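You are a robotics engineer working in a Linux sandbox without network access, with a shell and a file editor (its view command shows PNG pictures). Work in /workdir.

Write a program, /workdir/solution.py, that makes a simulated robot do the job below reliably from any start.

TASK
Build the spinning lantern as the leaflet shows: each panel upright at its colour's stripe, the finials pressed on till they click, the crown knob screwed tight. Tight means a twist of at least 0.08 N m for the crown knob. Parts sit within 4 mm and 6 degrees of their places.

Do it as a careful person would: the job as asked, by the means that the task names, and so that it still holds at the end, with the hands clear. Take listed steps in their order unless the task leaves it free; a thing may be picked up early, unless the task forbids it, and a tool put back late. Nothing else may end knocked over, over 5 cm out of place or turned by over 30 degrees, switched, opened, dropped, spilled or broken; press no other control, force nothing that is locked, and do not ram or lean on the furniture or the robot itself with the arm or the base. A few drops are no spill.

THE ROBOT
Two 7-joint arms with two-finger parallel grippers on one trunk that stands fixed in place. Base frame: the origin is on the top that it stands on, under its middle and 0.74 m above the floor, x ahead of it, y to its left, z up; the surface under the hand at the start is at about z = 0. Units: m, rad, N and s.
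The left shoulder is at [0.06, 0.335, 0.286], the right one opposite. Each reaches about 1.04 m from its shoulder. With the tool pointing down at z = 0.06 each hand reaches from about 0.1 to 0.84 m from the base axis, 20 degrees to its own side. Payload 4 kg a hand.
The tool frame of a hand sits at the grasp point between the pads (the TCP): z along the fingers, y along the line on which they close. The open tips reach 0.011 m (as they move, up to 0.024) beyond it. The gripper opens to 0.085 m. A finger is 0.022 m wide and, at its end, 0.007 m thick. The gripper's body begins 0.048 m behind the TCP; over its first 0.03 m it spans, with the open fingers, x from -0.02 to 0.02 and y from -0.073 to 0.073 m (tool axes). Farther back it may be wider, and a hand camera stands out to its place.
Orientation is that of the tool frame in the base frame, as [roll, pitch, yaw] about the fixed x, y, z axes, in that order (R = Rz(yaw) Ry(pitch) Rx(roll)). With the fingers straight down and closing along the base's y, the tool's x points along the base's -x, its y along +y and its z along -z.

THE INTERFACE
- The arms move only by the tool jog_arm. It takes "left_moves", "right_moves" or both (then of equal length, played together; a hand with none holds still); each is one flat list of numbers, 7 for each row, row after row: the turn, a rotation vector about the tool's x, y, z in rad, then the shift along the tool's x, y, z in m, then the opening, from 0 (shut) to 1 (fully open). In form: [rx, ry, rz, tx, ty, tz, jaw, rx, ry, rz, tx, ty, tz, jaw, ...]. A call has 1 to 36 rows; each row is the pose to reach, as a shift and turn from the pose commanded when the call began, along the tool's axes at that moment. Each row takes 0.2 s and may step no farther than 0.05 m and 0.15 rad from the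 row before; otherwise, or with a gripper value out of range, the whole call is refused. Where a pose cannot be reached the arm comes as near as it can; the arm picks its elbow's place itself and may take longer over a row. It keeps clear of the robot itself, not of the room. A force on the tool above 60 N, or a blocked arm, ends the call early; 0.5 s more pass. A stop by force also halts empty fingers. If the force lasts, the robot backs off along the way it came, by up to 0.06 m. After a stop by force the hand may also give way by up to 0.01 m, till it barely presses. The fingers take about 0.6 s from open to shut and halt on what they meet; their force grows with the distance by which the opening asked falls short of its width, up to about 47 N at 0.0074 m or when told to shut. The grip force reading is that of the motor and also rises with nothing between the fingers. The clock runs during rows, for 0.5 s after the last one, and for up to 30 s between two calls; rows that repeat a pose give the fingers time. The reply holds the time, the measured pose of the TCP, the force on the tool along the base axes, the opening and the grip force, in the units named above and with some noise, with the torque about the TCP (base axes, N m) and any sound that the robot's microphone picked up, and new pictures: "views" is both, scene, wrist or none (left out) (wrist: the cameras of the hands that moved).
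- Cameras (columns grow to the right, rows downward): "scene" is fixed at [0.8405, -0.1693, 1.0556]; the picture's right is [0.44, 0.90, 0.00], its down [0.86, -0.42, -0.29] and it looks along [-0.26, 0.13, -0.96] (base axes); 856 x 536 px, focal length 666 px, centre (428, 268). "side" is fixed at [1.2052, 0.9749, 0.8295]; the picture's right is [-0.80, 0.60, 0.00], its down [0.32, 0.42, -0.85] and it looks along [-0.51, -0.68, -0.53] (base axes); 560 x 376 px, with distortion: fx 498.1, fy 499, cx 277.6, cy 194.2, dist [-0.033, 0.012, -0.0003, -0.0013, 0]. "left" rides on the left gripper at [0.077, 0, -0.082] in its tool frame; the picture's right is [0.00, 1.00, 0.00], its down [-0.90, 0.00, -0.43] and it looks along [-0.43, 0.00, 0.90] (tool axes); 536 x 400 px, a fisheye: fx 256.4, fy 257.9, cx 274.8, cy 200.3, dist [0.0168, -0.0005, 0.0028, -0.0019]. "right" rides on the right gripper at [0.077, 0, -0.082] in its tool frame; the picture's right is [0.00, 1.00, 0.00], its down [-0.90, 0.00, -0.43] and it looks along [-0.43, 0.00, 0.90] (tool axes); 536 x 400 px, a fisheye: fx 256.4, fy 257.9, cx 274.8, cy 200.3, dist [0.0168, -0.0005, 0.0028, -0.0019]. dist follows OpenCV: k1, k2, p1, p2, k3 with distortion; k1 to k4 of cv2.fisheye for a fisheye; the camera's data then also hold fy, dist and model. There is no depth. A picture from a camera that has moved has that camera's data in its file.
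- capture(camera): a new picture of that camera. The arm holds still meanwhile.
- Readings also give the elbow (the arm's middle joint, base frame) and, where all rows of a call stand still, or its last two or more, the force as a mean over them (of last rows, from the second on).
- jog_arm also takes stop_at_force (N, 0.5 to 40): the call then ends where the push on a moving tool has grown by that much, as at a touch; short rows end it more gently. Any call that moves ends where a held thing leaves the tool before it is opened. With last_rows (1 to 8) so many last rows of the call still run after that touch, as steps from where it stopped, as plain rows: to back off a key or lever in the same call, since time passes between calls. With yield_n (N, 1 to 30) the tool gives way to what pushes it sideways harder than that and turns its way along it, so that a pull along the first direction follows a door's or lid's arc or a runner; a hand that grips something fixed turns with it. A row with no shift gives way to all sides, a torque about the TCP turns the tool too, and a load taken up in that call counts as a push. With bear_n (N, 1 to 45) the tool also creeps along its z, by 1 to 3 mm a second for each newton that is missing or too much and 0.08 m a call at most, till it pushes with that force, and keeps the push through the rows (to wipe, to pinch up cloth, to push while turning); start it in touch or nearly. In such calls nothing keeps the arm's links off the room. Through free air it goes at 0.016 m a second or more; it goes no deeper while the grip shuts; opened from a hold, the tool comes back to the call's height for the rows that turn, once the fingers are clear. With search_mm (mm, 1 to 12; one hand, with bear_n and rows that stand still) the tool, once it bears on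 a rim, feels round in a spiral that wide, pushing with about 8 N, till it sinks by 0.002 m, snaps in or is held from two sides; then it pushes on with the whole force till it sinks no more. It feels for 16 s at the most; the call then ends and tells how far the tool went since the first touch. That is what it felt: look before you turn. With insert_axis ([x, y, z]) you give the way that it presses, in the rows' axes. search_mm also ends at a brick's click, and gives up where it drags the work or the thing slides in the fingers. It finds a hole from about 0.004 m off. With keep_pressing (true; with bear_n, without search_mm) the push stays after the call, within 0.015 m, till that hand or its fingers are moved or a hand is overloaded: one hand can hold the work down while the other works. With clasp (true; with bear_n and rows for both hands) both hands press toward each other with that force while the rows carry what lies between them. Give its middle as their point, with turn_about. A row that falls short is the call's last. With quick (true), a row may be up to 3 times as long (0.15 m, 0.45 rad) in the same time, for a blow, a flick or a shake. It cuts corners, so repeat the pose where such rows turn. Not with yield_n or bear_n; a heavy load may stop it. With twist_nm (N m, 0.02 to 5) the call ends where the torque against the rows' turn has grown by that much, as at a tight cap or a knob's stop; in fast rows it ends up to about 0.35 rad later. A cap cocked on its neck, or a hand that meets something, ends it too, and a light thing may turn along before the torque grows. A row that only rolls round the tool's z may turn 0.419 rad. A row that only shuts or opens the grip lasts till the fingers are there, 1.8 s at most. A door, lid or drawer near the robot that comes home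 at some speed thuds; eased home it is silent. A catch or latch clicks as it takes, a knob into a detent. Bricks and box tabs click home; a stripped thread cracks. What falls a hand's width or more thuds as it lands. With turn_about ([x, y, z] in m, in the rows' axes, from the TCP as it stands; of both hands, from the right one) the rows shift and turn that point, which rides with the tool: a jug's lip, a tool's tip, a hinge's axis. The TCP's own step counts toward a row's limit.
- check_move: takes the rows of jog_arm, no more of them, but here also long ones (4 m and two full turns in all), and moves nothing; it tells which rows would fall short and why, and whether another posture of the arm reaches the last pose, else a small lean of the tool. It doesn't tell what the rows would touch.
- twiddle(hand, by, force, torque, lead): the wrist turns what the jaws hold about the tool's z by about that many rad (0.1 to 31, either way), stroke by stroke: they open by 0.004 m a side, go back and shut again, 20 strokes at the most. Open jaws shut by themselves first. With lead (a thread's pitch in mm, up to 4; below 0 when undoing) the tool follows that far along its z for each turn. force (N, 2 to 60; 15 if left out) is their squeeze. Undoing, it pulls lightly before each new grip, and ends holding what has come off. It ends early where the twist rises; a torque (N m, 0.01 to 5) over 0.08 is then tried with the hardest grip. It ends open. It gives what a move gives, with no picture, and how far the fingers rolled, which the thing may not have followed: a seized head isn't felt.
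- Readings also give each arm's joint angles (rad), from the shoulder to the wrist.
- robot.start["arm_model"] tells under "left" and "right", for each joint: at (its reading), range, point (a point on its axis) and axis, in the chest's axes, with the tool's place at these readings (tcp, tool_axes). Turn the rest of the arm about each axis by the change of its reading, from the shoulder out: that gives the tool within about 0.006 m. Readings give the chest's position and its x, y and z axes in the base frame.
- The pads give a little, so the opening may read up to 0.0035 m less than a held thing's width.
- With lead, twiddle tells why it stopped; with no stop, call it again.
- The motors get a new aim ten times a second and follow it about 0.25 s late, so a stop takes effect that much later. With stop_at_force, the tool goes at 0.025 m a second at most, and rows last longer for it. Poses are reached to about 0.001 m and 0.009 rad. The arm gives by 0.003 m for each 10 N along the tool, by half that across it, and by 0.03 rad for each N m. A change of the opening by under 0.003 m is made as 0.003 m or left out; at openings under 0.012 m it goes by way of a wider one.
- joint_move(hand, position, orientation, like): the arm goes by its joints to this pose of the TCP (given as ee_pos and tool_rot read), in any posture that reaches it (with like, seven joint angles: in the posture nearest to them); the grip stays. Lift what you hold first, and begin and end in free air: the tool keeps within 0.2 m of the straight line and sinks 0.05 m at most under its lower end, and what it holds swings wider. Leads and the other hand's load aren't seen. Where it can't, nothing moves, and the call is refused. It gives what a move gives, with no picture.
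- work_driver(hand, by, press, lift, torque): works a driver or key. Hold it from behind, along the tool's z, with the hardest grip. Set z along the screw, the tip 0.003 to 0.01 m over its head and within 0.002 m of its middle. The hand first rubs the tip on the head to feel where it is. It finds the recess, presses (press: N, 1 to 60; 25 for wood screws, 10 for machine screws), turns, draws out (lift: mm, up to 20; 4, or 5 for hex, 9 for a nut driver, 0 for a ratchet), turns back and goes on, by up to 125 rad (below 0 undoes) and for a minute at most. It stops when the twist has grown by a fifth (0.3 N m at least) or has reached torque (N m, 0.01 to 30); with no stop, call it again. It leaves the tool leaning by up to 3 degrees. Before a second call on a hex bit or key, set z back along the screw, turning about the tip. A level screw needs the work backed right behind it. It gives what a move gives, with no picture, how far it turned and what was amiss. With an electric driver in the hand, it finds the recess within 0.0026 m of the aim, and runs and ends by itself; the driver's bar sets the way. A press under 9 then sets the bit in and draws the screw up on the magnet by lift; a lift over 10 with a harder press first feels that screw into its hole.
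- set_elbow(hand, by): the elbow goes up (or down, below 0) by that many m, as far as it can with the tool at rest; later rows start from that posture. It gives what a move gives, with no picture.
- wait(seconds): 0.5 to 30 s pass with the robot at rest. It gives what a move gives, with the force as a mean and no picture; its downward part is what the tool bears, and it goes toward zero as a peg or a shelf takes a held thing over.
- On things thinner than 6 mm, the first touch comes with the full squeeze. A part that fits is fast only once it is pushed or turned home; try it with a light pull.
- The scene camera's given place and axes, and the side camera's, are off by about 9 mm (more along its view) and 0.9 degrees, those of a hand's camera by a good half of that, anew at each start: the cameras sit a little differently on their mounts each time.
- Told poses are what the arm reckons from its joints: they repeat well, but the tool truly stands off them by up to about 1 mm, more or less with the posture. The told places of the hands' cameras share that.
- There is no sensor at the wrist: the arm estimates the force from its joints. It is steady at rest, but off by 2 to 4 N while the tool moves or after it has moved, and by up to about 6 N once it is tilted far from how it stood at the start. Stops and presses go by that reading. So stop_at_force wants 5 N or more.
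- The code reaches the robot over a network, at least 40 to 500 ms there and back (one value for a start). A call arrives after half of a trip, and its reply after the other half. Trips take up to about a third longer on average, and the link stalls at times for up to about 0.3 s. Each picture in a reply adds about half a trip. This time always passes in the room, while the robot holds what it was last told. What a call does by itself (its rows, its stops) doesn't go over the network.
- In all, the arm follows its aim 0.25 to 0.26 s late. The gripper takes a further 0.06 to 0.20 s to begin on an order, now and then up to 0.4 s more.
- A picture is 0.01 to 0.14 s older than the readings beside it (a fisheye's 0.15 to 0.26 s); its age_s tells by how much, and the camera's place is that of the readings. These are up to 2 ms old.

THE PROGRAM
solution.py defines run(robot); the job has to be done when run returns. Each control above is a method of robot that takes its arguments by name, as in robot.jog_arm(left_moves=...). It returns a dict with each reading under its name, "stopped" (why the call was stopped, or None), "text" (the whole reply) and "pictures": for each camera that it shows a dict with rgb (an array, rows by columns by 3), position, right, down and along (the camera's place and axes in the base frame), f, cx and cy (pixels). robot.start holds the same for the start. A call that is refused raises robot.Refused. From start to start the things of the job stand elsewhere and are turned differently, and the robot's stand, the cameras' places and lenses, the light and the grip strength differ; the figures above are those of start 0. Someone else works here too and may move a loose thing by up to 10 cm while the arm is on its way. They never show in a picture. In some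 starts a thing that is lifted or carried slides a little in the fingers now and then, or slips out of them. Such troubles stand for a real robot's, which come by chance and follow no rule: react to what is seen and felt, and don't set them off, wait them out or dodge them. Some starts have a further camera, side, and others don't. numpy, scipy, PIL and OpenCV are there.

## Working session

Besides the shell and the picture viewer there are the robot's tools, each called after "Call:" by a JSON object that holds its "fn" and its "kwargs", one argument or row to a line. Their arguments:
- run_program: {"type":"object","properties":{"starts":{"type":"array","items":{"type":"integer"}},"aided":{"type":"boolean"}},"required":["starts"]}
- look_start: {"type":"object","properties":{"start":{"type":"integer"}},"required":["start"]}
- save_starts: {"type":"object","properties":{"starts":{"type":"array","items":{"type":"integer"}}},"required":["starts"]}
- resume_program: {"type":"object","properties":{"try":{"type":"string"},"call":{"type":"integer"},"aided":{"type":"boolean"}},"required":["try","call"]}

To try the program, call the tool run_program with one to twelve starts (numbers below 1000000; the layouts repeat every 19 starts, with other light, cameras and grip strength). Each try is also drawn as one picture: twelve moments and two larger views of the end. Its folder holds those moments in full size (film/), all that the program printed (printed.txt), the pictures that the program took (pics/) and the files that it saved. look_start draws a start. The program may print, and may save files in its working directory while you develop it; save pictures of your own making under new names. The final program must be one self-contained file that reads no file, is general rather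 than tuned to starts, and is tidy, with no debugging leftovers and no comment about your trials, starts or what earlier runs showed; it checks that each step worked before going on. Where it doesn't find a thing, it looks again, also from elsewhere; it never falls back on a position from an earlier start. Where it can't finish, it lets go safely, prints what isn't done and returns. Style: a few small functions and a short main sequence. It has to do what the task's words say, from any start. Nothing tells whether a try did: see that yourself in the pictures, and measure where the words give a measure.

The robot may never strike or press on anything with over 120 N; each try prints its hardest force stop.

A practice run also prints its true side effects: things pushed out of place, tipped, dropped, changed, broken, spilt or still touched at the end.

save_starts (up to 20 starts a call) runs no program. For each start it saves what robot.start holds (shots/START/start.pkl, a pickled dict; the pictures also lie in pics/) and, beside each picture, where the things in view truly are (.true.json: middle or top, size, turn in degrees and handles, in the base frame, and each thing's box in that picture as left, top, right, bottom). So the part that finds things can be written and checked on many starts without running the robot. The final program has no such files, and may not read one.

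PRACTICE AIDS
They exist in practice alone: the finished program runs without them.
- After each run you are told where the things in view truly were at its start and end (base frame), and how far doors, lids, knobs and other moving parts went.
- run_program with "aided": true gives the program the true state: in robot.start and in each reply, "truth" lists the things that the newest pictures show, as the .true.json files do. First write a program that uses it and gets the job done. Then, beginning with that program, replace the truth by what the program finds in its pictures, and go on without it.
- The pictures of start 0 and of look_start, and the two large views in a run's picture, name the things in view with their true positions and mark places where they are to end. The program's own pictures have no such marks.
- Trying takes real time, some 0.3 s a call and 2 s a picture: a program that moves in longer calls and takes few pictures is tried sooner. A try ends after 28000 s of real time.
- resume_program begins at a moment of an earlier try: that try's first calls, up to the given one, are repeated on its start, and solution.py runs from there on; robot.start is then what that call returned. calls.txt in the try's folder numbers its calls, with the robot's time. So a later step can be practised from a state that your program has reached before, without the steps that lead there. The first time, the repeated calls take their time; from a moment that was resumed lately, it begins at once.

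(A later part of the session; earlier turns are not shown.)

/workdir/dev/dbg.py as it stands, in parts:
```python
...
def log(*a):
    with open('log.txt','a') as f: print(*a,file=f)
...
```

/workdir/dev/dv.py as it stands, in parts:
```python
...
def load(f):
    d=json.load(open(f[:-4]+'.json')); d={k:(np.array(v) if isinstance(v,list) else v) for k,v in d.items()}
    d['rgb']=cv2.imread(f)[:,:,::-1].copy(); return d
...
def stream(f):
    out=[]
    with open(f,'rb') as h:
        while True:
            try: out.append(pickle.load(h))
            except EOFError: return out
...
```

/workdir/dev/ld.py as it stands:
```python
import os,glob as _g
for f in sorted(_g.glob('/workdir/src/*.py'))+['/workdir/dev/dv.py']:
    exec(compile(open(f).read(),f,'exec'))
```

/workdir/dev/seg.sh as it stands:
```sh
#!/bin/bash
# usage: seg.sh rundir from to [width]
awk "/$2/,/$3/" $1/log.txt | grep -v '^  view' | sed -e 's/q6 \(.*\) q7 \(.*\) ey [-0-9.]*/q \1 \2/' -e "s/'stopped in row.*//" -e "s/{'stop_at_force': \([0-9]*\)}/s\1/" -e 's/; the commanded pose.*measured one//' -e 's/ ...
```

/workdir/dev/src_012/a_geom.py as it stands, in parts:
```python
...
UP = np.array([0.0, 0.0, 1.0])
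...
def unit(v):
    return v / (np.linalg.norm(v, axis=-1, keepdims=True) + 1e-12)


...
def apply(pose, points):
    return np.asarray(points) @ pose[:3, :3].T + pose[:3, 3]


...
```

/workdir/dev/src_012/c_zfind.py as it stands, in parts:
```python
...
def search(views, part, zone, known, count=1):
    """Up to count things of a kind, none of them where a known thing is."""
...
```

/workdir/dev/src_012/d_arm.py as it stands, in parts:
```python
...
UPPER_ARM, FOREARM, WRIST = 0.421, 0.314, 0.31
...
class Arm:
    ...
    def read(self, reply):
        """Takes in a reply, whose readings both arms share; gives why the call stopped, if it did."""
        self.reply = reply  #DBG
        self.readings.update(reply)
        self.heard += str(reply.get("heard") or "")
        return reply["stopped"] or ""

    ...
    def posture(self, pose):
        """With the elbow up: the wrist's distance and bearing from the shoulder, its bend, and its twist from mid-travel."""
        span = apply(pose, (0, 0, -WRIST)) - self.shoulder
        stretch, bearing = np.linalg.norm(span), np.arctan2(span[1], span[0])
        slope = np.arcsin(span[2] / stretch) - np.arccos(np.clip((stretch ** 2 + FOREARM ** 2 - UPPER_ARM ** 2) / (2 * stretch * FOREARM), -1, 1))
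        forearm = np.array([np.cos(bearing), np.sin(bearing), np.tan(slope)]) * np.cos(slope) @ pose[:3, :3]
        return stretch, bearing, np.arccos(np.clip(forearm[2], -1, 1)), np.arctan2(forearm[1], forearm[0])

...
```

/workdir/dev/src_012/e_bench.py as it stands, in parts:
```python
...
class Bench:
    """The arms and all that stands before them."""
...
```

```bash
cd /workdir; cat > /tmp/e1.py <<'E'
import glob,re,sys,numpy as np
for d in sorted(glob.glob('runs/%s_*'%sys.argv[1])):
    L=open(d+'/log.txt').read().split('\n'); py=[float(re.search(r'\[\S+ (\S+)',l)[1]) for l in L if l.startswith('found') and 'panel' in l]
    cab=np.median(py)/1e3-0.272; out=[];part='survey'
    for l in L:
        m=re.match(r'STEP (\d+ .*) call',l)
        if m: part=m[1]
        m=re.match(r'\s+r #(\d+) .* p \[(.*?)\].*q6 (\S+) q7 (\S+) ey (\S+)',l)
        if m: out.append((float(m[5])-cab,part,m[1],m[2],m[3],m[4]))
    seen=set();o=[]
    for e in sorted(out):
        if e[1] not in seen and e[0]<0.115: seen.add(e[1]); o.append('%.0f %s #%s q7 %s'%(e[0]*1e3,e[1],e[2],e[5]))
    print(d[-2:],'cab %.3f'%cab,' | '.join(o[:5]))
E
python3 /tmp/e1.py 012; dev/seg.sh runs/012_start32 '^STEP 11 ' '^STEP 12' 520 | grep -v '^fit' | cut -c1-10 >/dev/null; awk '/^STEP 10 /,/^END/' runs/012_start32/log.txt | grep -E '^PICK|^    r' | sed -e 's/err.*q6/q6/' | cut -c1-150
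```

```text
20 cab -0.495 105 12 red panel #236 q7 1.4 | 115 11 yellow panel #219 q7 1.4
21 cab -0.598 68 12 red panel #256 q7 1.5
22 cab -0.595 
24 cab -0.597 
25 cab -0.547 87 9 blue panel #194 q7 1.8 | 107 11 yellow panel #228 q7 1.2
27 cab -0.497 
28 cab -0.496 66 10 green panel #200 q7 1.1 | 106 11 yellow panel #216 q7 1.1
29 cab -0.496 66 11 yellow panel #246 q7 1.2 | 86 13 roof frame #285 q7 -0.1 | 86 16 finial #339 q7 -0.1 | 86 18 crown knob #483 q7 -0.3 | 106 17 finial #414 q7 -0.1
30 cab -0.597 87 9 blue panel #255 q7 1.3 | 107 11 yellow panel #287 q7 1.1
31 cab -0.548 48 11 yellow panel #223 q7 1.4
32 cab -0.496 56 12 red panel #236 q7 1.1 | 66 11 yellow panel #220 q7 1.2 | 96 10 green panel #202 q7 1.3
44 cab -0.547 
PICK green panel right cost 1.27 grip [-0.0 -22.9 111.0 | -122.0 -122.0 -10.7] at [535.5 -224.5 8.0 | -0.2 -1.4 -0.0] goal [553.5 56.5 25.7 | 0.0 0.0 
    r #202 play33  t 387.4 p [ 0.5322 -0.2467  0.1681] q6 0.9 q7 1.3 ey -0.40  
    r #204 play2  t 388.6 p [ 0.5301 -0.2465  0.1592] q6 0.9 q7 1.3 ey -0.39  
    r #205 play9 {'stop_at_force': 8} t 390.9 p [ 0.5319 -0.2473  0.1188] q6 0.8 q7 1.3 ey -0.40  
    r #206 play1  t 391.9 p [ 0.5318 -0.2472  0.1187] q6 0.8 q7 1.3 ey -0.40  
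    r #207 play7  t 393.8 p [ 0.5306 -0.2472  0.1593] q6 0.9 q7 1.3 ey -0.39  
    r #209 play24  t 401.6 p [0.4976 0.0715 0.2937] q6 1.4 q7 -1.1 ey -0.16  
    r #213 play8  t 407.6 p [0.5319 0.0637 0.2638] q6 1.4 q7 -1.1 ey -0.15  
    r #214 play36 {'stop_at_force': 8} t 415.4 p [0.5319 0.0637 0.1369] q6 1.0 q7 -1.1 ey -0.13  
    r #215 play1 {'stop_at_force': 8} t 416.1 p [0.532  0.064  0.1368] q6 1.0 q7 -1.1 ey -0.13  
    r #216 play1  t 417.5 p [0.5318 0.0637 0.1366] q6 1.0 q7 -1.1 ey -0.13  
    r #217 play4  t 418.8 p [0.5314 0.0627 0.1757] q6 1.1 q7 -1.1 ey -0.14  
PICK yellow panel right cost 1.27 grip [-0.0 -22.9 111.0 | -122.0 -122.0 -10.7] at [594.1 -224.3 8.0 | 0.0 -1.8 -0.1] goal [514.8 125.3 25.8 | -0.0 0.
    r #220 play16  t 423.6 p [ 0.5895 -0.2467  0.1688] q6 1.1 q7 1.2 ey -0.43  
    r #222 play2  t 424.7 p [ 0.5886 -0.2466  0.1594] q6 1.0 q7 1.2 ey -0.43  
    r #223 play9 {'stop_at_force': 8} t 427.1 p [ 0.5895 -0.2464  0.1182] q6 0.9 q7 1.2 ey -0.43  
    r #224 play1  t 428.2 p [ 0.5897 -0.2464  0.1182] q6 0.9 q7 1.2 ey -0.43  
    r #225 play7  t 430.2 p [ 0.589  -0.2461  0.1595] q6 1.0 q7 1.2 ey -0.43  
    r #226 play24  t 435.6 p [0.4998 0.0706 0.2927] q6 1.3 q7 0.4 ey -0.24  
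    r #230 play8  t 445.3 p [0.5086 0.1053 0.2629] q6 1.3 q7 0.4 ey -0.21  
    r #231 play36 {'stop_at_force': 8} t 453.1 p [0.5105 0.1044 0.1362] q6 1.0 q7 0.3 ey -0.20 TOUCH row 36 {'stopped in row 36 (right hand)': "the fo
    r #232 play1  t 454.8 p [0.5105 0.1045 0.1362] q6 1.0 q7 0.3 ey -0.20  
    r #233 play4  t 456.1 p [0.5098 0.1044 0.1821] q6 1.1 q7 0.3 ey -0.21  
PICK red panel right cost 2.81 grip [-0.0 -28.2 111.7 | -110.4 -110.4 -29.6] at [651.5 -225.3 8.0 | -0.6 -1.3 0.5] goal [581.7 164.7 26.4 | -0.0 0.0 -
    r #236 play14  t 459.8 p [ 0.6088 -0.1504  0.1941] q6 1.0 q7 1.1 ey -0.44 stopped in row 10 (right hand): the arm was blocked (upper arm on someth
    r #237 play2  t 460.7 p [ 0.6096 -0.1522  0.2134] q6 1.1 q7 1.1 ey -0.44  {'hardest press of base, trunk or arm so far': '39 N', 'stops so far': 1
    r #239 play4  t 466.0 p [ 0.6112 -0.1541  0.2124] q6 1.1 q7 1.1 ey -0.44 stopped in row 2 (right hand): the arm was blocked (upper arm on somethin
    r #240 play2  t 466.9 p [ 0.6115 -0.1549  0.2316] q6 1.1 q7 1.1 ey -0.44  {'hardest press of base, trunk or arm so far': '39 N', 'stops so far': 2
    r #242 play4  t 468.8 p [ 0.6131 -0.1579  0.2289] q6 1.1 q7 1.1 ey -0.44 stopped in row 2 (right hand): the arm was blocked (upper arm on somethin
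    r #243 play2  t 469.7 p [ 0.6131 -0.1586  0.2485] q6 1.2 q7 1.1 ey -0.44  {'hardest press of base, trunk or arm so far': '39 N', 'stops so far': 3
    r #244 play15  t 473.3 p [ 0.4497 -0.3705  0.3404] q6 1.4 q7 0.0 ey -0.38  {'hardest press of base, trunk or arm so far': '39 N', 'stops so far': 
```

```bash
cd /workdir; cat > /tmp/e2.py <<'E'
exec(open('/workdir/dev/ld.py').read())
import re
class R: start=pickle.load(open('/workdir/shots/0/start.pkl','rb'))
arms={a.name[0]:a for a in Bench(R).arms}
D=[]
for d in sorted(glob.glob('runs/012_*')):
    T={s['n']:s['tool'] for f in sorted(glob.glob(d+'/views*.pkl')) for s in stream(f)}
    last={}
    for l in open(d+'/log.txt'):
        m=re.match(r'\s+([rl]) #(\d+) .* p \[(.*?)\].*q6 (\S+) q7 (\S+) ey (\S+)',l)
        if m: last[m[1]]=(float(m[4]),float(m[5]),float(m[6]))
        m=re.match(r'  view (\d+) (\w)',l)
        if m and m[2] in last and int(m[1]) in T: D.append((m[2],T[int(m[1])],*last[m[2]],d[-2:],int(m[1])))
pickle.dump(D,open('/tmp/elb.pkl','wb'))
def geo(a,pose):
    span=apply(pose,(0,0,-WRIST))-a.shoulder; s=np.linalg.norm(span); u=span/s
    along=(s*s+UPPER_ARM**2-FOREARM**2)/(2*s); rad=np.sqrt(max(UPPER_ARM**2-along**2,1e-4))
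    up=unit(UP-u[2]*u); left=np.cross(up,u)
    return a.shoulder+along*u,rad,up,left
im=np.full((600,1200,3),255,np.uint8)
for h,P,q6,q7,ey,k,n in D:
    a=arms[h]; c,rad,up,left=geo(a,P); sw=np.linspace(-1.3,1.3,200); y=c[1]+rad*(np.cos(sw)*up[1]+np.sin(sw)*left[1]); s=sw[np.argmin(abs(y-ey))]
    tw=a.posture(P)[3]; lean=(P[:3,2]@left)
    x0=300 if h=='r' else 900
    col=(int(np.clip(128+lean*400,0,255)),0,int(np.clip(128-lean*400,0,255)))
    cv2.circle(im,(int(x0+tw*100),int(300-s*280)),2,col,-1)
for x0 in (300,900):
    for t in range(-2,3): cv2.line(im,(x0+t*100,0),(x0+t*100,600),(200,200,200))
for s in (-.75,-.5,-.25,0,.25,.5,.75): cv2.line(im,(0,int(300-s*280)),(1200,int(300-s*280)),(200,200,200))
cv2.imwrite('/tmp/a.png',im)
E
python3 /tmp/e2.py
```

```text
(no output)
```

View /tmp/a.png

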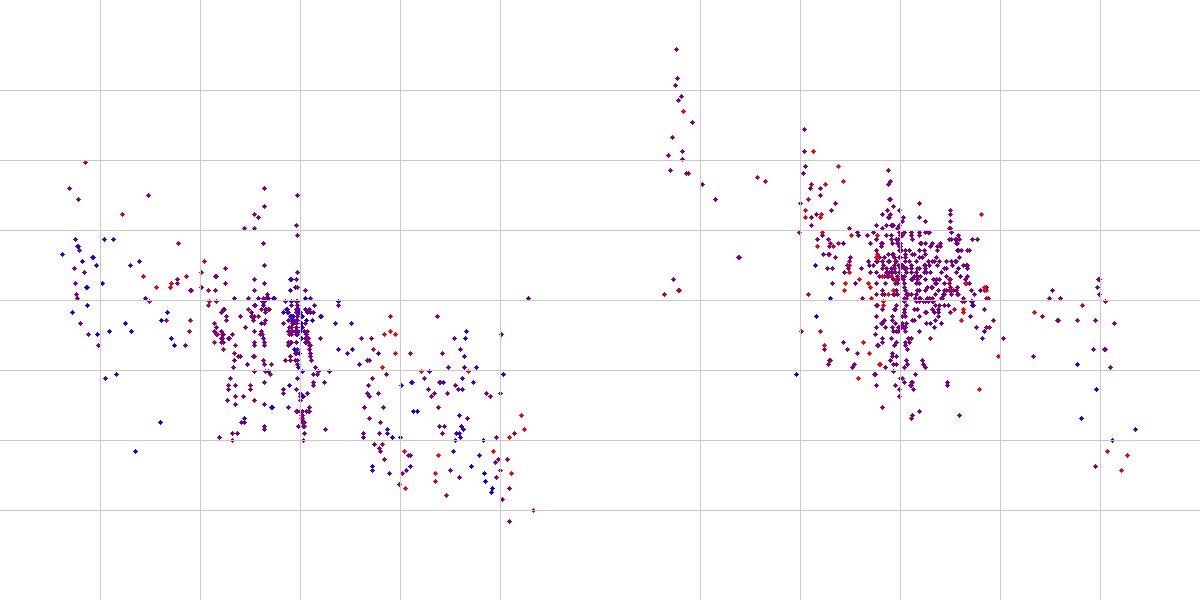

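```bash
cd /workdir; cat >> /tmp/e2.py <<'E'
X={'r':[],'l':[]};Y={'r':[],'l':[]};prev={}
for h,P,q6,q7,ey,k,n in D:
    a=arms[h]; c,rad,up,left=geo(a,P); sw=np.linspace(-1.3,1.3,400); y=c[1]+rad*(np.cos(sw)*up[1]+np.sin(sw)*left[1]); s=sw[np.argmin(abs(y-ey))]
    st_,be,bend,tw=a.posture(P); f=np.array([tw,P[:3,2]@left,be,st_])
    if (h,k) in prev and rad>.12:
        X[h].append(np.r_[f-prev[h,k][0],prev[h,k][1],1]); Y[h].append(s-prev[h,k][1])
    prev[h,k]=(f,s)
for h in 'rl':
    x,y=np.array(X[h]),np.array(Y[h])
    for cols in ([0],[0,1],[0,1,2,3,4,5]):
        b=np.linalg.lstsq(x[:,cols],y,rcond=None)[0]; r=y-x[:,cols]@b; print(h,cols,b,np.percentile(r,[0,1,5,50,95,99,100]))
E
python3 /tmp/e2.py; for k in 20 28 29; do echo == $k; dev/seg.sh runs/012_start$k '^STEP 18 ' '^END' 170 | grep -vE '^(TEXT|fit lantern|offsets|found|fit both)' | sed 's/ {.*//' | awk '/in hand/{p=1} p||/PICK/' | head -14; done
```

```text
r [0] [-0.131] [-0.312 -0.258 -0.151  0.     0.149  0.202  0.286]
r [0, 1] [-0.131 -0.091] [-0.289 -0.254 -0.142  0.     0.143  0.211  0.287]
r [0, 1, 2, 3, 4, 5] [-0.153 -0.248 -0.183 -0.372 -0.044 -0.007] [-0.284 -0.16  -0.095  0.003  0.088  0.178  0.246]
l [0] [-0.147] [-0.379 -0.275 -0.151 -0.     0.138  0.213  0.298]
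l [0, 1] [-0.145 -0.098] [-0.381 -0.248 -0.148 -0.     0.136  0.205  0.292]
l [0, 1, 2, 3, 4, 5] [-0.142 -0.246 -0.193  0.128 -0.092  0.003] [-0.369 -0.167 -0.081 -0.     0.076  0.201  0.271]
== 20
PICK crown knob left cost 0.01 grip [0.0 -0.0 27.0 | -180.0 0.0 0.0] at [620.1 404.9 8.0 | -0.1 0.2 10.3] goal [540.6 107.8 161.6 | -0.0 0.0 -27.7]
in hand change [-1.8 -0.3 2.7 | -0.1 1.9 0.0] first 0.69
fit host roof frame v105 sup 0.65/548 d [-0.0 -0.3 -0.3 | 0.5 0.3 -0.1] at [540.4 107.8 135.3 | 0.6 0.0 -57.7]
l #374 play7  t 829.5 p [0.5411 0.1058 0.2123] err [-0.4 0.3 -0.3 | 0.3 -0.1 0.1] gap 0.0256 38.2 F [ 0.9 -0.6  1. ] q 1.3 0.1  
l #375 play13 s8 t 833.2 p [0.5418 0.1063 0.1895] err [-0.1 -0.4 -0.1 | 0.2 -0.1 -0.0] gap 0.0256 38.9 F [-0.1 -0.6  1.9] q 1.2 0.2 TOUCH row 13
height -2.2 lateral [-0.1883  0.0544]
l #376 twiddle t 897.1 p [0.5425 0.1062 0.1904] err [-0.0 0.0 0.0 | 0.0 -0.0 0.0] gap 0.0384 0.1 F [-0.9  0.   1.2] q 1.3 2.9 
l #377 twiddle t 956.8 p [0.5416 0.1069 0.1914] err [0.0 0.0 0.0 | 0.0 0.0 -0.0] gap 0.0376 0.1 F [-0.4 -0.2  1.1] q 1.3 2.9 
l #378 twiddle t 1010.5 p [0.5413 0.1075 0.1906] err [0.0 -0.0 0.0 | -0.0 -0.0 0.0] gap 0.0372 0.0 F [-0.6  0.   0.9] q 1.3 1.7 the twist at the wrist rose to the torque 
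l #379 play1  t 1011.5 p [0.5413 0.1075 0.1905] err [0.0 -0.0 0.1 | -0.0 -0.0 0.0] gap 0.0372 0.0 F [-0.5  0.2  0.9] q 1.3 1.7  
l #380 play4  t 1013.3 p [0.5405 0.1075 0.2482] err [0.6 0.5 -0.2 | -0.0 -0.0 0.0] gap 0.0372 0.1 F [ 0.2 -0.7  1.2] q 1.4 1.7  
fit placed crown knob v106 sup 0.54/54 d [0.5 -1.9 -1.4 | 1.0 -0.2 0.1] at [538.6 106.4 160.4 | 0.9 -0.7 -57.6]
r #382 play2  t 1015.8 p [ 0.4496 -0.3693  0.3407] err [-0.4 -0.7 -0.7 | -0.1 -0.2 0.2] gap 0.0139 0.0 F [ 0.2 -1.5 -1.2] q 1.4 0.1  
l #383 play19  t 1020.4 p [0.4492 0.37   0.3398] err [-0.8 0.0 0.2 | -0.0 0.3 -0.2] gap 0.0372 0.0 F [0.5 1.6 1.7] q 1.4 0.1  
== 28
PICK crown knob left cost 0.24 grip [18.7 0.0 19.3 | -0.0 -128.0 -0.0] at [616.7 347.3 20.8 | -75.4 -65.1 -75.4] goal [614.8 460.6 12.0 | 18.8 -10.9 118.8]
PICK crown knob left cost 0.24 grip [18.7 0.0 19.3 | -0.0 -128.0 -0.0] at [612.3 348.1 20.8 | -73.8 -66.2 -73.9] goal [614.8 460.6 12.0 | 18.8 -10.9 118.8]
PICK crown knob left cost 0.00 grip [0.0 0.0 27.0 | 178.5 23.5 -0.0] at [614.5 461.2 8.0 | 0.0 0.0 0.0] goal [503.7 75.5 161.6 | 0.0 -0.0 -38.9]
in hand change [-1.6 -0.4 2.3 | -0.1 -0.1 0.0] first 0.74
fit host roof frame v106 sup 0.68/610 d [-0.0 -0.1 -0.3 | -0.2 0.2 -0.1] at [502.4 75.4 135.2 | -0.0 0.4 -83.7]
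l #397 play7  t 790.4 p [0.5048 0.0745 0.2106] err [-0.3 -0.2 -0.1 | 0.0 -0.0 -0.0] gap 0.0255 25.4 F [ 1.9 -0.8  0.6] q 1.2 -0.2  
l #398 play13 s8 t 793.3 p [0.5053 0.0743 0.1928] err [0.2 -0.2 -0.0 | 0.0 -0.2 -0.0] gap 0.0255 25.6 F [-0.2 -0.7 -0.2] q 1.1 -0.2 TOUCH row 12
height 2.6 lateral [ 0.2878 -0.0419]
l #399 twiddle t 816.4 p [0.5068 0.0749 0.1901] err [-0.0 0.0 -0.0 | 0.0 -0.0 -0.0] gap 0.0 26.6 F [-0.2 -0.8  0.9] q 1.1 0.2 the grip shut on nothing
l #400 play1  t 817.6 p [0.5067 0.0749 0.1899] err [-0.1 0.1 0.2 | 0.0 -0.0 -0.0] gap 0.0369 0.0 F [-0.3  0.3 -0.6] q 1.1 0.2  
l #401 play4  t 819.0 p [0.5069 0.0753 0.2475] err [-0.3 -0.3 0.3 | 0.0 -0.0 -0.0] gap 0.0369 0.0 F [ 0.5 -0.6  0.5] q 1.3 0.3  
fit placed crown knob v107 sup 0.12/60 d [1.9 2.2 -1.6 | -0.3 0.6 0.1] at [506.1 73.8 159.7 | 0.2 0.7 -83.8]
l #403 play3  t 821.0 p [0.4661 0.0457 0.2573] err [0.1 0.2 0.4 | -0.0 -0.1 0.0] gap 0.0369 0.0 F [-0.3 -0.1 -0.1] q 1.3 0.2  
fit placed crown knob v108 sup 0.18/55 d [1.4 -0.3 -0.9 | 0.1 0.4 -0.0] at [503.5 74.0 160.4 | 0.4 0.2 -83.9]
== 29
PICK crown knob left cost 0.25 grip [18.7 0.0 19.3 | -0.0 -128.0 -0.0] at [599.5 369.0 20.8 | -76.4 -64.4 -76.4] goal [595.3 461.6 12.0 | 18.8 -10.9 118.8]
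PICK crown knob left cost 0.00 grip [0.0 0.0 27.0 | 178.5 23.5 -0.0] at [595.0 462.1 8.0 | 0.0 0.0 0.0] goal [550.9 108.0 162.0 | 0.0 -0.0 -36.9]
in hand change [-2.1 0.1 2.6 | -0.0 -3.2 -0.0] first 0.48
fit host roof frame v128 sup 0.63/579 d [-0.0 -0.0 -0.3 | -0.2 -0.2 0.0] at [550.3 107.9 135.2 | -0.3 -0.0 -81.8]
l #452 play7  t 882.2 p [0.5517 0.1083 0.2127] err [-0.3 -0.5 -0.9 | -0.1 0.1 -0.0] gap 0.0253 23.5 F [0.9 1.6 0.8] q 1.1 0.1 
l #453 play13 s8 t 885.5 p [0.5531 0.1066 0.1948] err [1.6 0.5 0.2 | -0.0 0.3 -0.0] gap 0.0253 23.8 F [1.  0.9 0.2] q 1.1 0.1 TOUCH row 13
height 3.3 lateral [ 1.3657 -0.9576]
fit load crown knob v129 sup 0.60/59 d [-3.2 -0.6 -4.4 | -1.3 4.8 -0.0] at [549.2 108.3 160.6 | 0.2 4.8 -36.8]
in hand change [-2.3 -0.3 4.5 | -0.0 -5.0 0.0] first 0.56
! caught; now height -1.8
l #455 twiddle t 951.8 p [0.5505 0.1089 0.1939] err [0.0 0.0 0.0 | -0.0 -0.0 -0.0] gap 0.0378 0.0 F [ 0.6  0.1 -0.2] q 1.2 3.0 
l #456 twiddle t 1012.8 p [0.5505 0.1098 0.192 ] err [0.0 0.0 0.0 | -0.0 -0.0 -0.0] gap 0.0378 0.1 F [ 1.4  2.3 -1.8] q 1.2 3.0 
l #457 twiddle t 1058.3 p [0.5505 0.1088 0.1955] err [0.0 -0.0 0.0 | -0.0 0.0 -0.0] gap 0.0192 43.9 F [2.2 1.3 0.1] q 1.1 0.2 the grip shut on nothing
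l #458 play1  t 1059.7 p [0.5504 0.1089 0.1954] err [-0.1 -0.0 0.1 | -0.0 0.0 -0.0] gap 0.0365 0.0 F [ 1.8  1.4 -0.5] q 1.1 0.2 
```

```bash
cd /workdir; ls; wc -l src/*.py
```

```text
__pycache__
dev
pics
runs
shots
solution.py
src
start0
  133 src/a_geom.py
   67 src/b_parts.py
  168 src/c_vision.py
  105 src/c_zfind.py
  142 src/d_arm.py
  206 src/e_bench.py
  120 src/f_plan.py
  350 src/g_job.py
 1291 total
```

```bash
cd /workdir; cat src/a_geom.py src/b_parts.py
```

```text
"""Builds the spinning lantern, step by step as its leaflet shows.

Every part is a few convex solids. Their outlines are fitted to the hand cameras' pictures, which
gives each part's pose where it lies, in the fingers and on the lantern.
"""
from contextlib import suppress
from itertools import product

import cv2
import numpy as np
from scipy.spatial import ConvexHull
from scipy.spatial.distance import cdist
from scipy.spatial.transform import Rotation

MM = 0.001
DEG = np.pi / 180
UP = np.array([0.0, 0.0, 1.0])


# ---------------------------------------------------------------- poses (4 x 4 matrices)

def unit(v):
    return v / (np.linalg.norm(v, axis=-1, keepdims=True) + 1e-12)


def shift(x=0.0, y=0.0, z=0.0):
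    pose = np.eye(4)
    pose[:3, 3] = x, y, z
    return pose


def turn(x=0.0, y=0.0, z=0.0):
    pose = np.eye(4)
    pose[:3, :3] = Rotation.from_rotvec([x, y, z]).as_matrix()
    return pose


def from_six(six):
    return shift(*six[:3]) @ turn(*six[3:])


def to_six(pose):
    return np.r_[pose[:3, 3], Rotation.from_matrix(pose[:3, :3]).as_rotvec()]


def inv(pose):
    return np.linalg.inv(pose)


def apply(pose, points):
    return np.asarray(points) @ pose[:3, :3].T + pose[:3, 3]


def yaw_of(pose):
    return np.arctan2(pose[1, 0] - pose[0, 1], pose[0, 0] + pose[1, 1])


def tilt_of(pose):
    return np.arccos(np.clip(pose[2, 2], -1, 1))


def wrap(angle, period=2 * np.pi):
    return (angle + period / 2) % period - period / 2


# ---------------------------------------------------------------- convex solids

class Solid:
    """A convex piece of one tint. Without a tint it only hides what is behind it."""

    def __init__(self, points, tint):
        self.points, self.tint = np.asarray(points, float), tint
        self.planes = np.unique(ConvexHull(self.points).equations.round(7), axis=0)

    def spans(self, height):
        return self.points[:, 2].min() <= height <= self.points[:, 2].max()

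    def distance(self, points):
        """How far the points are outside, at least."""
        return (points @ self.planes[:, :3].T + self.planes[:, 3]).max(-1)

    def entry(self, eye, rays):
        """How far each ray goes till it enters the solid (infinite if it misses)."""
        speed = rays @ self.planes[:, :3].T
        reach = -(self.planes[:, :3] @ eye + self.planes[:, 3]) / np.where(np.abs(speed) < 1e-9, 1e-9, speed)
        first = np.where(speed <= -1e-9, reach, -np.inf).max(1)
        last = np.where(speed > -1e-9, reach, np.inf).min(1)
        return np.where((first <= last) & (last > 0), first, np.inf)

    def rim(self, eye, spacing):
        """Points on the outline as seen from the eye, with the direction out of it."""
        rays = self.points - eye
        ahead = unit(rays.mean(0))
        across = np.linalg.svd(ahead[None])[2][1:]
        flat = rays @ across.T / np.maximum(rays @ ahead, 1e-3)[:, None]
        order = cv2.convexHull(flat.astype(np.float32), returnPoints=False).ravel()
        loop = self.points[np.r_[order, order[0]]]
        steps = np.linalg.norm(np.diff(unit(loop - eye), axis=0), axis=1) + 1e-9
        along = np.r_[0, np.cumsum(steps)]
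        at = np.linspace(0, along[-1], max(12, int(along[-1] / spacing)), endpoint=False) + 1e-6
        side = np.searchsorted(along, at) - 1
        edge = loop[side + 1] - loop[side]
        points = loop[side] + edge * ((at - along[side]) / steps[side])[:, None]
        out = unit(np.cross(points - eye, edge))
        return points, out * np.sign(-out @ ahead)[:, None]


def block(tint, x, y, z, pose=np.eye(4)):
    """A box between the given limits, in mm."""
    return Solid(apply(pose, np.array(np.meshgrid(x, y, z)).reshape(3, -1).T * MM), tint)


def lathe(tint, *profile, at=(0, 0)):
    """A turned solid from (radius, height) pairs, in mm."""
    ring = np.exp(2j * np.pi * np.arange(32) / 32)
    points = [np.c_[at[0] + r * ring.real, at[1] + r * ring.imag, np.full(32, z)] for r, z in profile]
    return Solid(np.vstack(points) * MM, tint)


def disc(tint, radius, low, high, at=(0, 0)):
    return lathe(tint, (radius, low), (radius, high), at=at)


def skin(solids, spacing=5 * MM):
    """Points strewn over the solids' faces."""
    points = []
    for solid in solids:
        for face in solid.points[ConvexHull(solid.points).simplices]:
            count = int(np.ptp(face, axis=0).max() / spacing) + 1
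            shares = np.array([(a, b, count - a - b) for a in range(count + 1) for b in range(count + 1 - a)]) / count
            points.append(shares @ face)
    points = np.vstack(points)
    return points[np.unique((points / spacing).round(), axis=0, return_index=True)[1]]


# ---------------------------------------------------------------- the parts (sizes in mm, origin under the middle)

class Part:
    """A kind of part.

    slices are the heights at which it is searched for and period the turn after which it looks the same (0 if it is round).
    It is gripped across width, with the finger tips at the height tips and told to close by squeeze more than that.
    rack is the height at which it waits in a rack, if it does, and lean how far it may be tilted where it waits.
    """

    def __init__(self, name, solids, slices, width=0, tips=0, squeeze=6, period=0, rack=None, lean=1):
        self.name, self.solids, self.slices = name, solids, np.array(slices) * MM
        self.width, self.tips, self.squeeze, self.period, self.lean = width * MM, tips * MM, squeeze * MM, period * DEG, lean
        self.racked, self.level = rack is not None, (5 if rack is None else rack) * MM
        self.bulk = Solid(np.vstack([solid.points for solid in solids]), None)
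        self.size = np.ptp(self.bulk.points, axis=0)
        self.skin = skin(solids)


QUARTERS = [turn(z=k * np.pi / 2) for k in range(4)]
STRIPES = dict(zip(("yellow", "green", "blue", "red"), QUARTERS))
CORNERS = [(55, 55), (-55, 55), (-55, -55), (55, -55)]


def panel(tint):
    faces = [block(kind, x, (-40.5, 40.5), z, side) for side in QUARTERS[::2] for kind, x, z in ((tint, (1.5, 1.55), (7, 99)), (None, (1.5, 2.2), (0, 24)))]
    solids = [block(None, (-1.5, 1.5), (-49, 49), (0, 104.95)), block(tint, (-1.5, 1.5), (-49, 49), (104.95, 105))] + faces
    return Part(tint + " panel", solids, [30, 85, 95, 104.98], width=3, tips=85, period=180, rack=8, lean=2)


PLINTH = Part("plinth", [block(None, (-78, 78), (-78, 78), (0, 25.9))] + [block(tint, (61, 75), (-42, 42), (25.9, 26), side) for tint, side in STRIPES.items()],
              [25.95], period=360, rack=0, lean=0.01)
LIGHT = Part("tea light", [disc("white", 15, 0, 21.5), lathe("gold", (2, 21.5), (3.3, 26), (0.5, 34))], [8, 20], width=30, tips=10, squeeze=4, lean=12)
SPINDLE = Part("spindle", [disc("steel", 5, 0, 59), disc("white", 8, 59, 62), lathe("steel", (2.5, 62), (2.5, 115), (1, 119))],
               [61], width=5, tips=68, rack=8, lean=2)
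DRUM = Part("drum", [disc("white", 28.2, 0, 39.9), disc("dark", 26, 39.9, 39.95), disc("bright", 6.8, 39.95, 40), disc("dark", 3, 40, 40.05)],
            [20, 39.92], width=56, tips=22, squeeze=4, lean=5)
VANE = Part("vane wheel", [disc("gold", 35.4, 0, 6.7), disc(None, 8, 0, 20.5), disc("dark", 2.9, 20.5, 20.55)], [4], width=16, tips=10, lean=3)
POST = Part("post", [block(None, (-5, 5), (-5, 5), (0, 16)), block("red", (-9, 9), (-9, 9), (16, 126.4)), lathe("gold", (3.4, 126.4), (3.4, 138.9), (1.8, 142.5))],
            [30, 75, 120, 135], width=18, tips=102, period=90, rack=10)
PANELS = {tint: panel(tint) for tint in ("blue", "green", "yellow", "red")}
ROOF = Part("roof frame", [disc("red", 12, 0, 20), disc("gold", 3, 20, 30)] + [disc("red", 11.5, 0, 6, at=corner) for corner in CORNERS]
            + [block("red", x, y, (0, 6), side) for side in QUARTERS for x, y in (((49.2, 60.8), (-55, 55)), ((0, 55), (-3.5, 3.5)))],
            [4], width=24, tips=9, period=90, lean=4)
FINIAL = Part("finial", [lathe("gold", (8, 0), (8, 13.8), (0.7, 22))], [7], width=16, tips=3)
KNOB = Part("crown knob", [disc("gold", 12.8, 0, 15), lathe("gold", (6, 15), (10.8, 25.5), (0.7, 37.5))], [10], width=25.6, tips=3)
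KIT = {POST: 4, ROOF: 1, DRUM: 1, VANE: 1, **dict.fromkeys(PANELS.values(), 1), LIGHT: 2, SPINDLE: 1, KNOB: 1, FINIAL: 4}

# The hand without its fingers, in the tool frame.
HAND = [block(None, (-31, 31), (-43, 43), (-100, -63)), disc(None, 39, -150, -90), disc(None, 48, -360, -150),
        block(None, (-62, -30), (-22, 22), (-118, -68)), block(None, (30, 96), (-18, 18), (-112, -76)), block(None, (30, 92), (-46, 46), (-200, -135))]


def finger_reach(gap):
    """How far the finger tips stand beyond the TCP; they swing forward as they close."""
    return 57.15 * MM * np.sqrt(1 - ((gap / 2 - 5 * MM) / (57.15 * MM)) ** 2) - 32.6 * MM


def fingers(gap):
    """Both fingers with their links, in the tool frame."""
    tip, pad = finger_reach(gap) / MM, gap / 2 / MM
    sections = ([(11, pad, pad + 7, tip), (11, pad, pad + 14, tip - 38)],
                [(14, pad + 1, pad + 22, tip - 35), (19.5, pad + 1, pad + 30, tip - 50), (19.5, 7, 63 + 0.25 * pad, -75)])
    return [Solid(apply(side, np.array([(x, y, z) for half, *ys, z in section for x in (-half, half) for y in ys]) * MM), None)
            for side in QUARTERS[::2] for section in sections]
```

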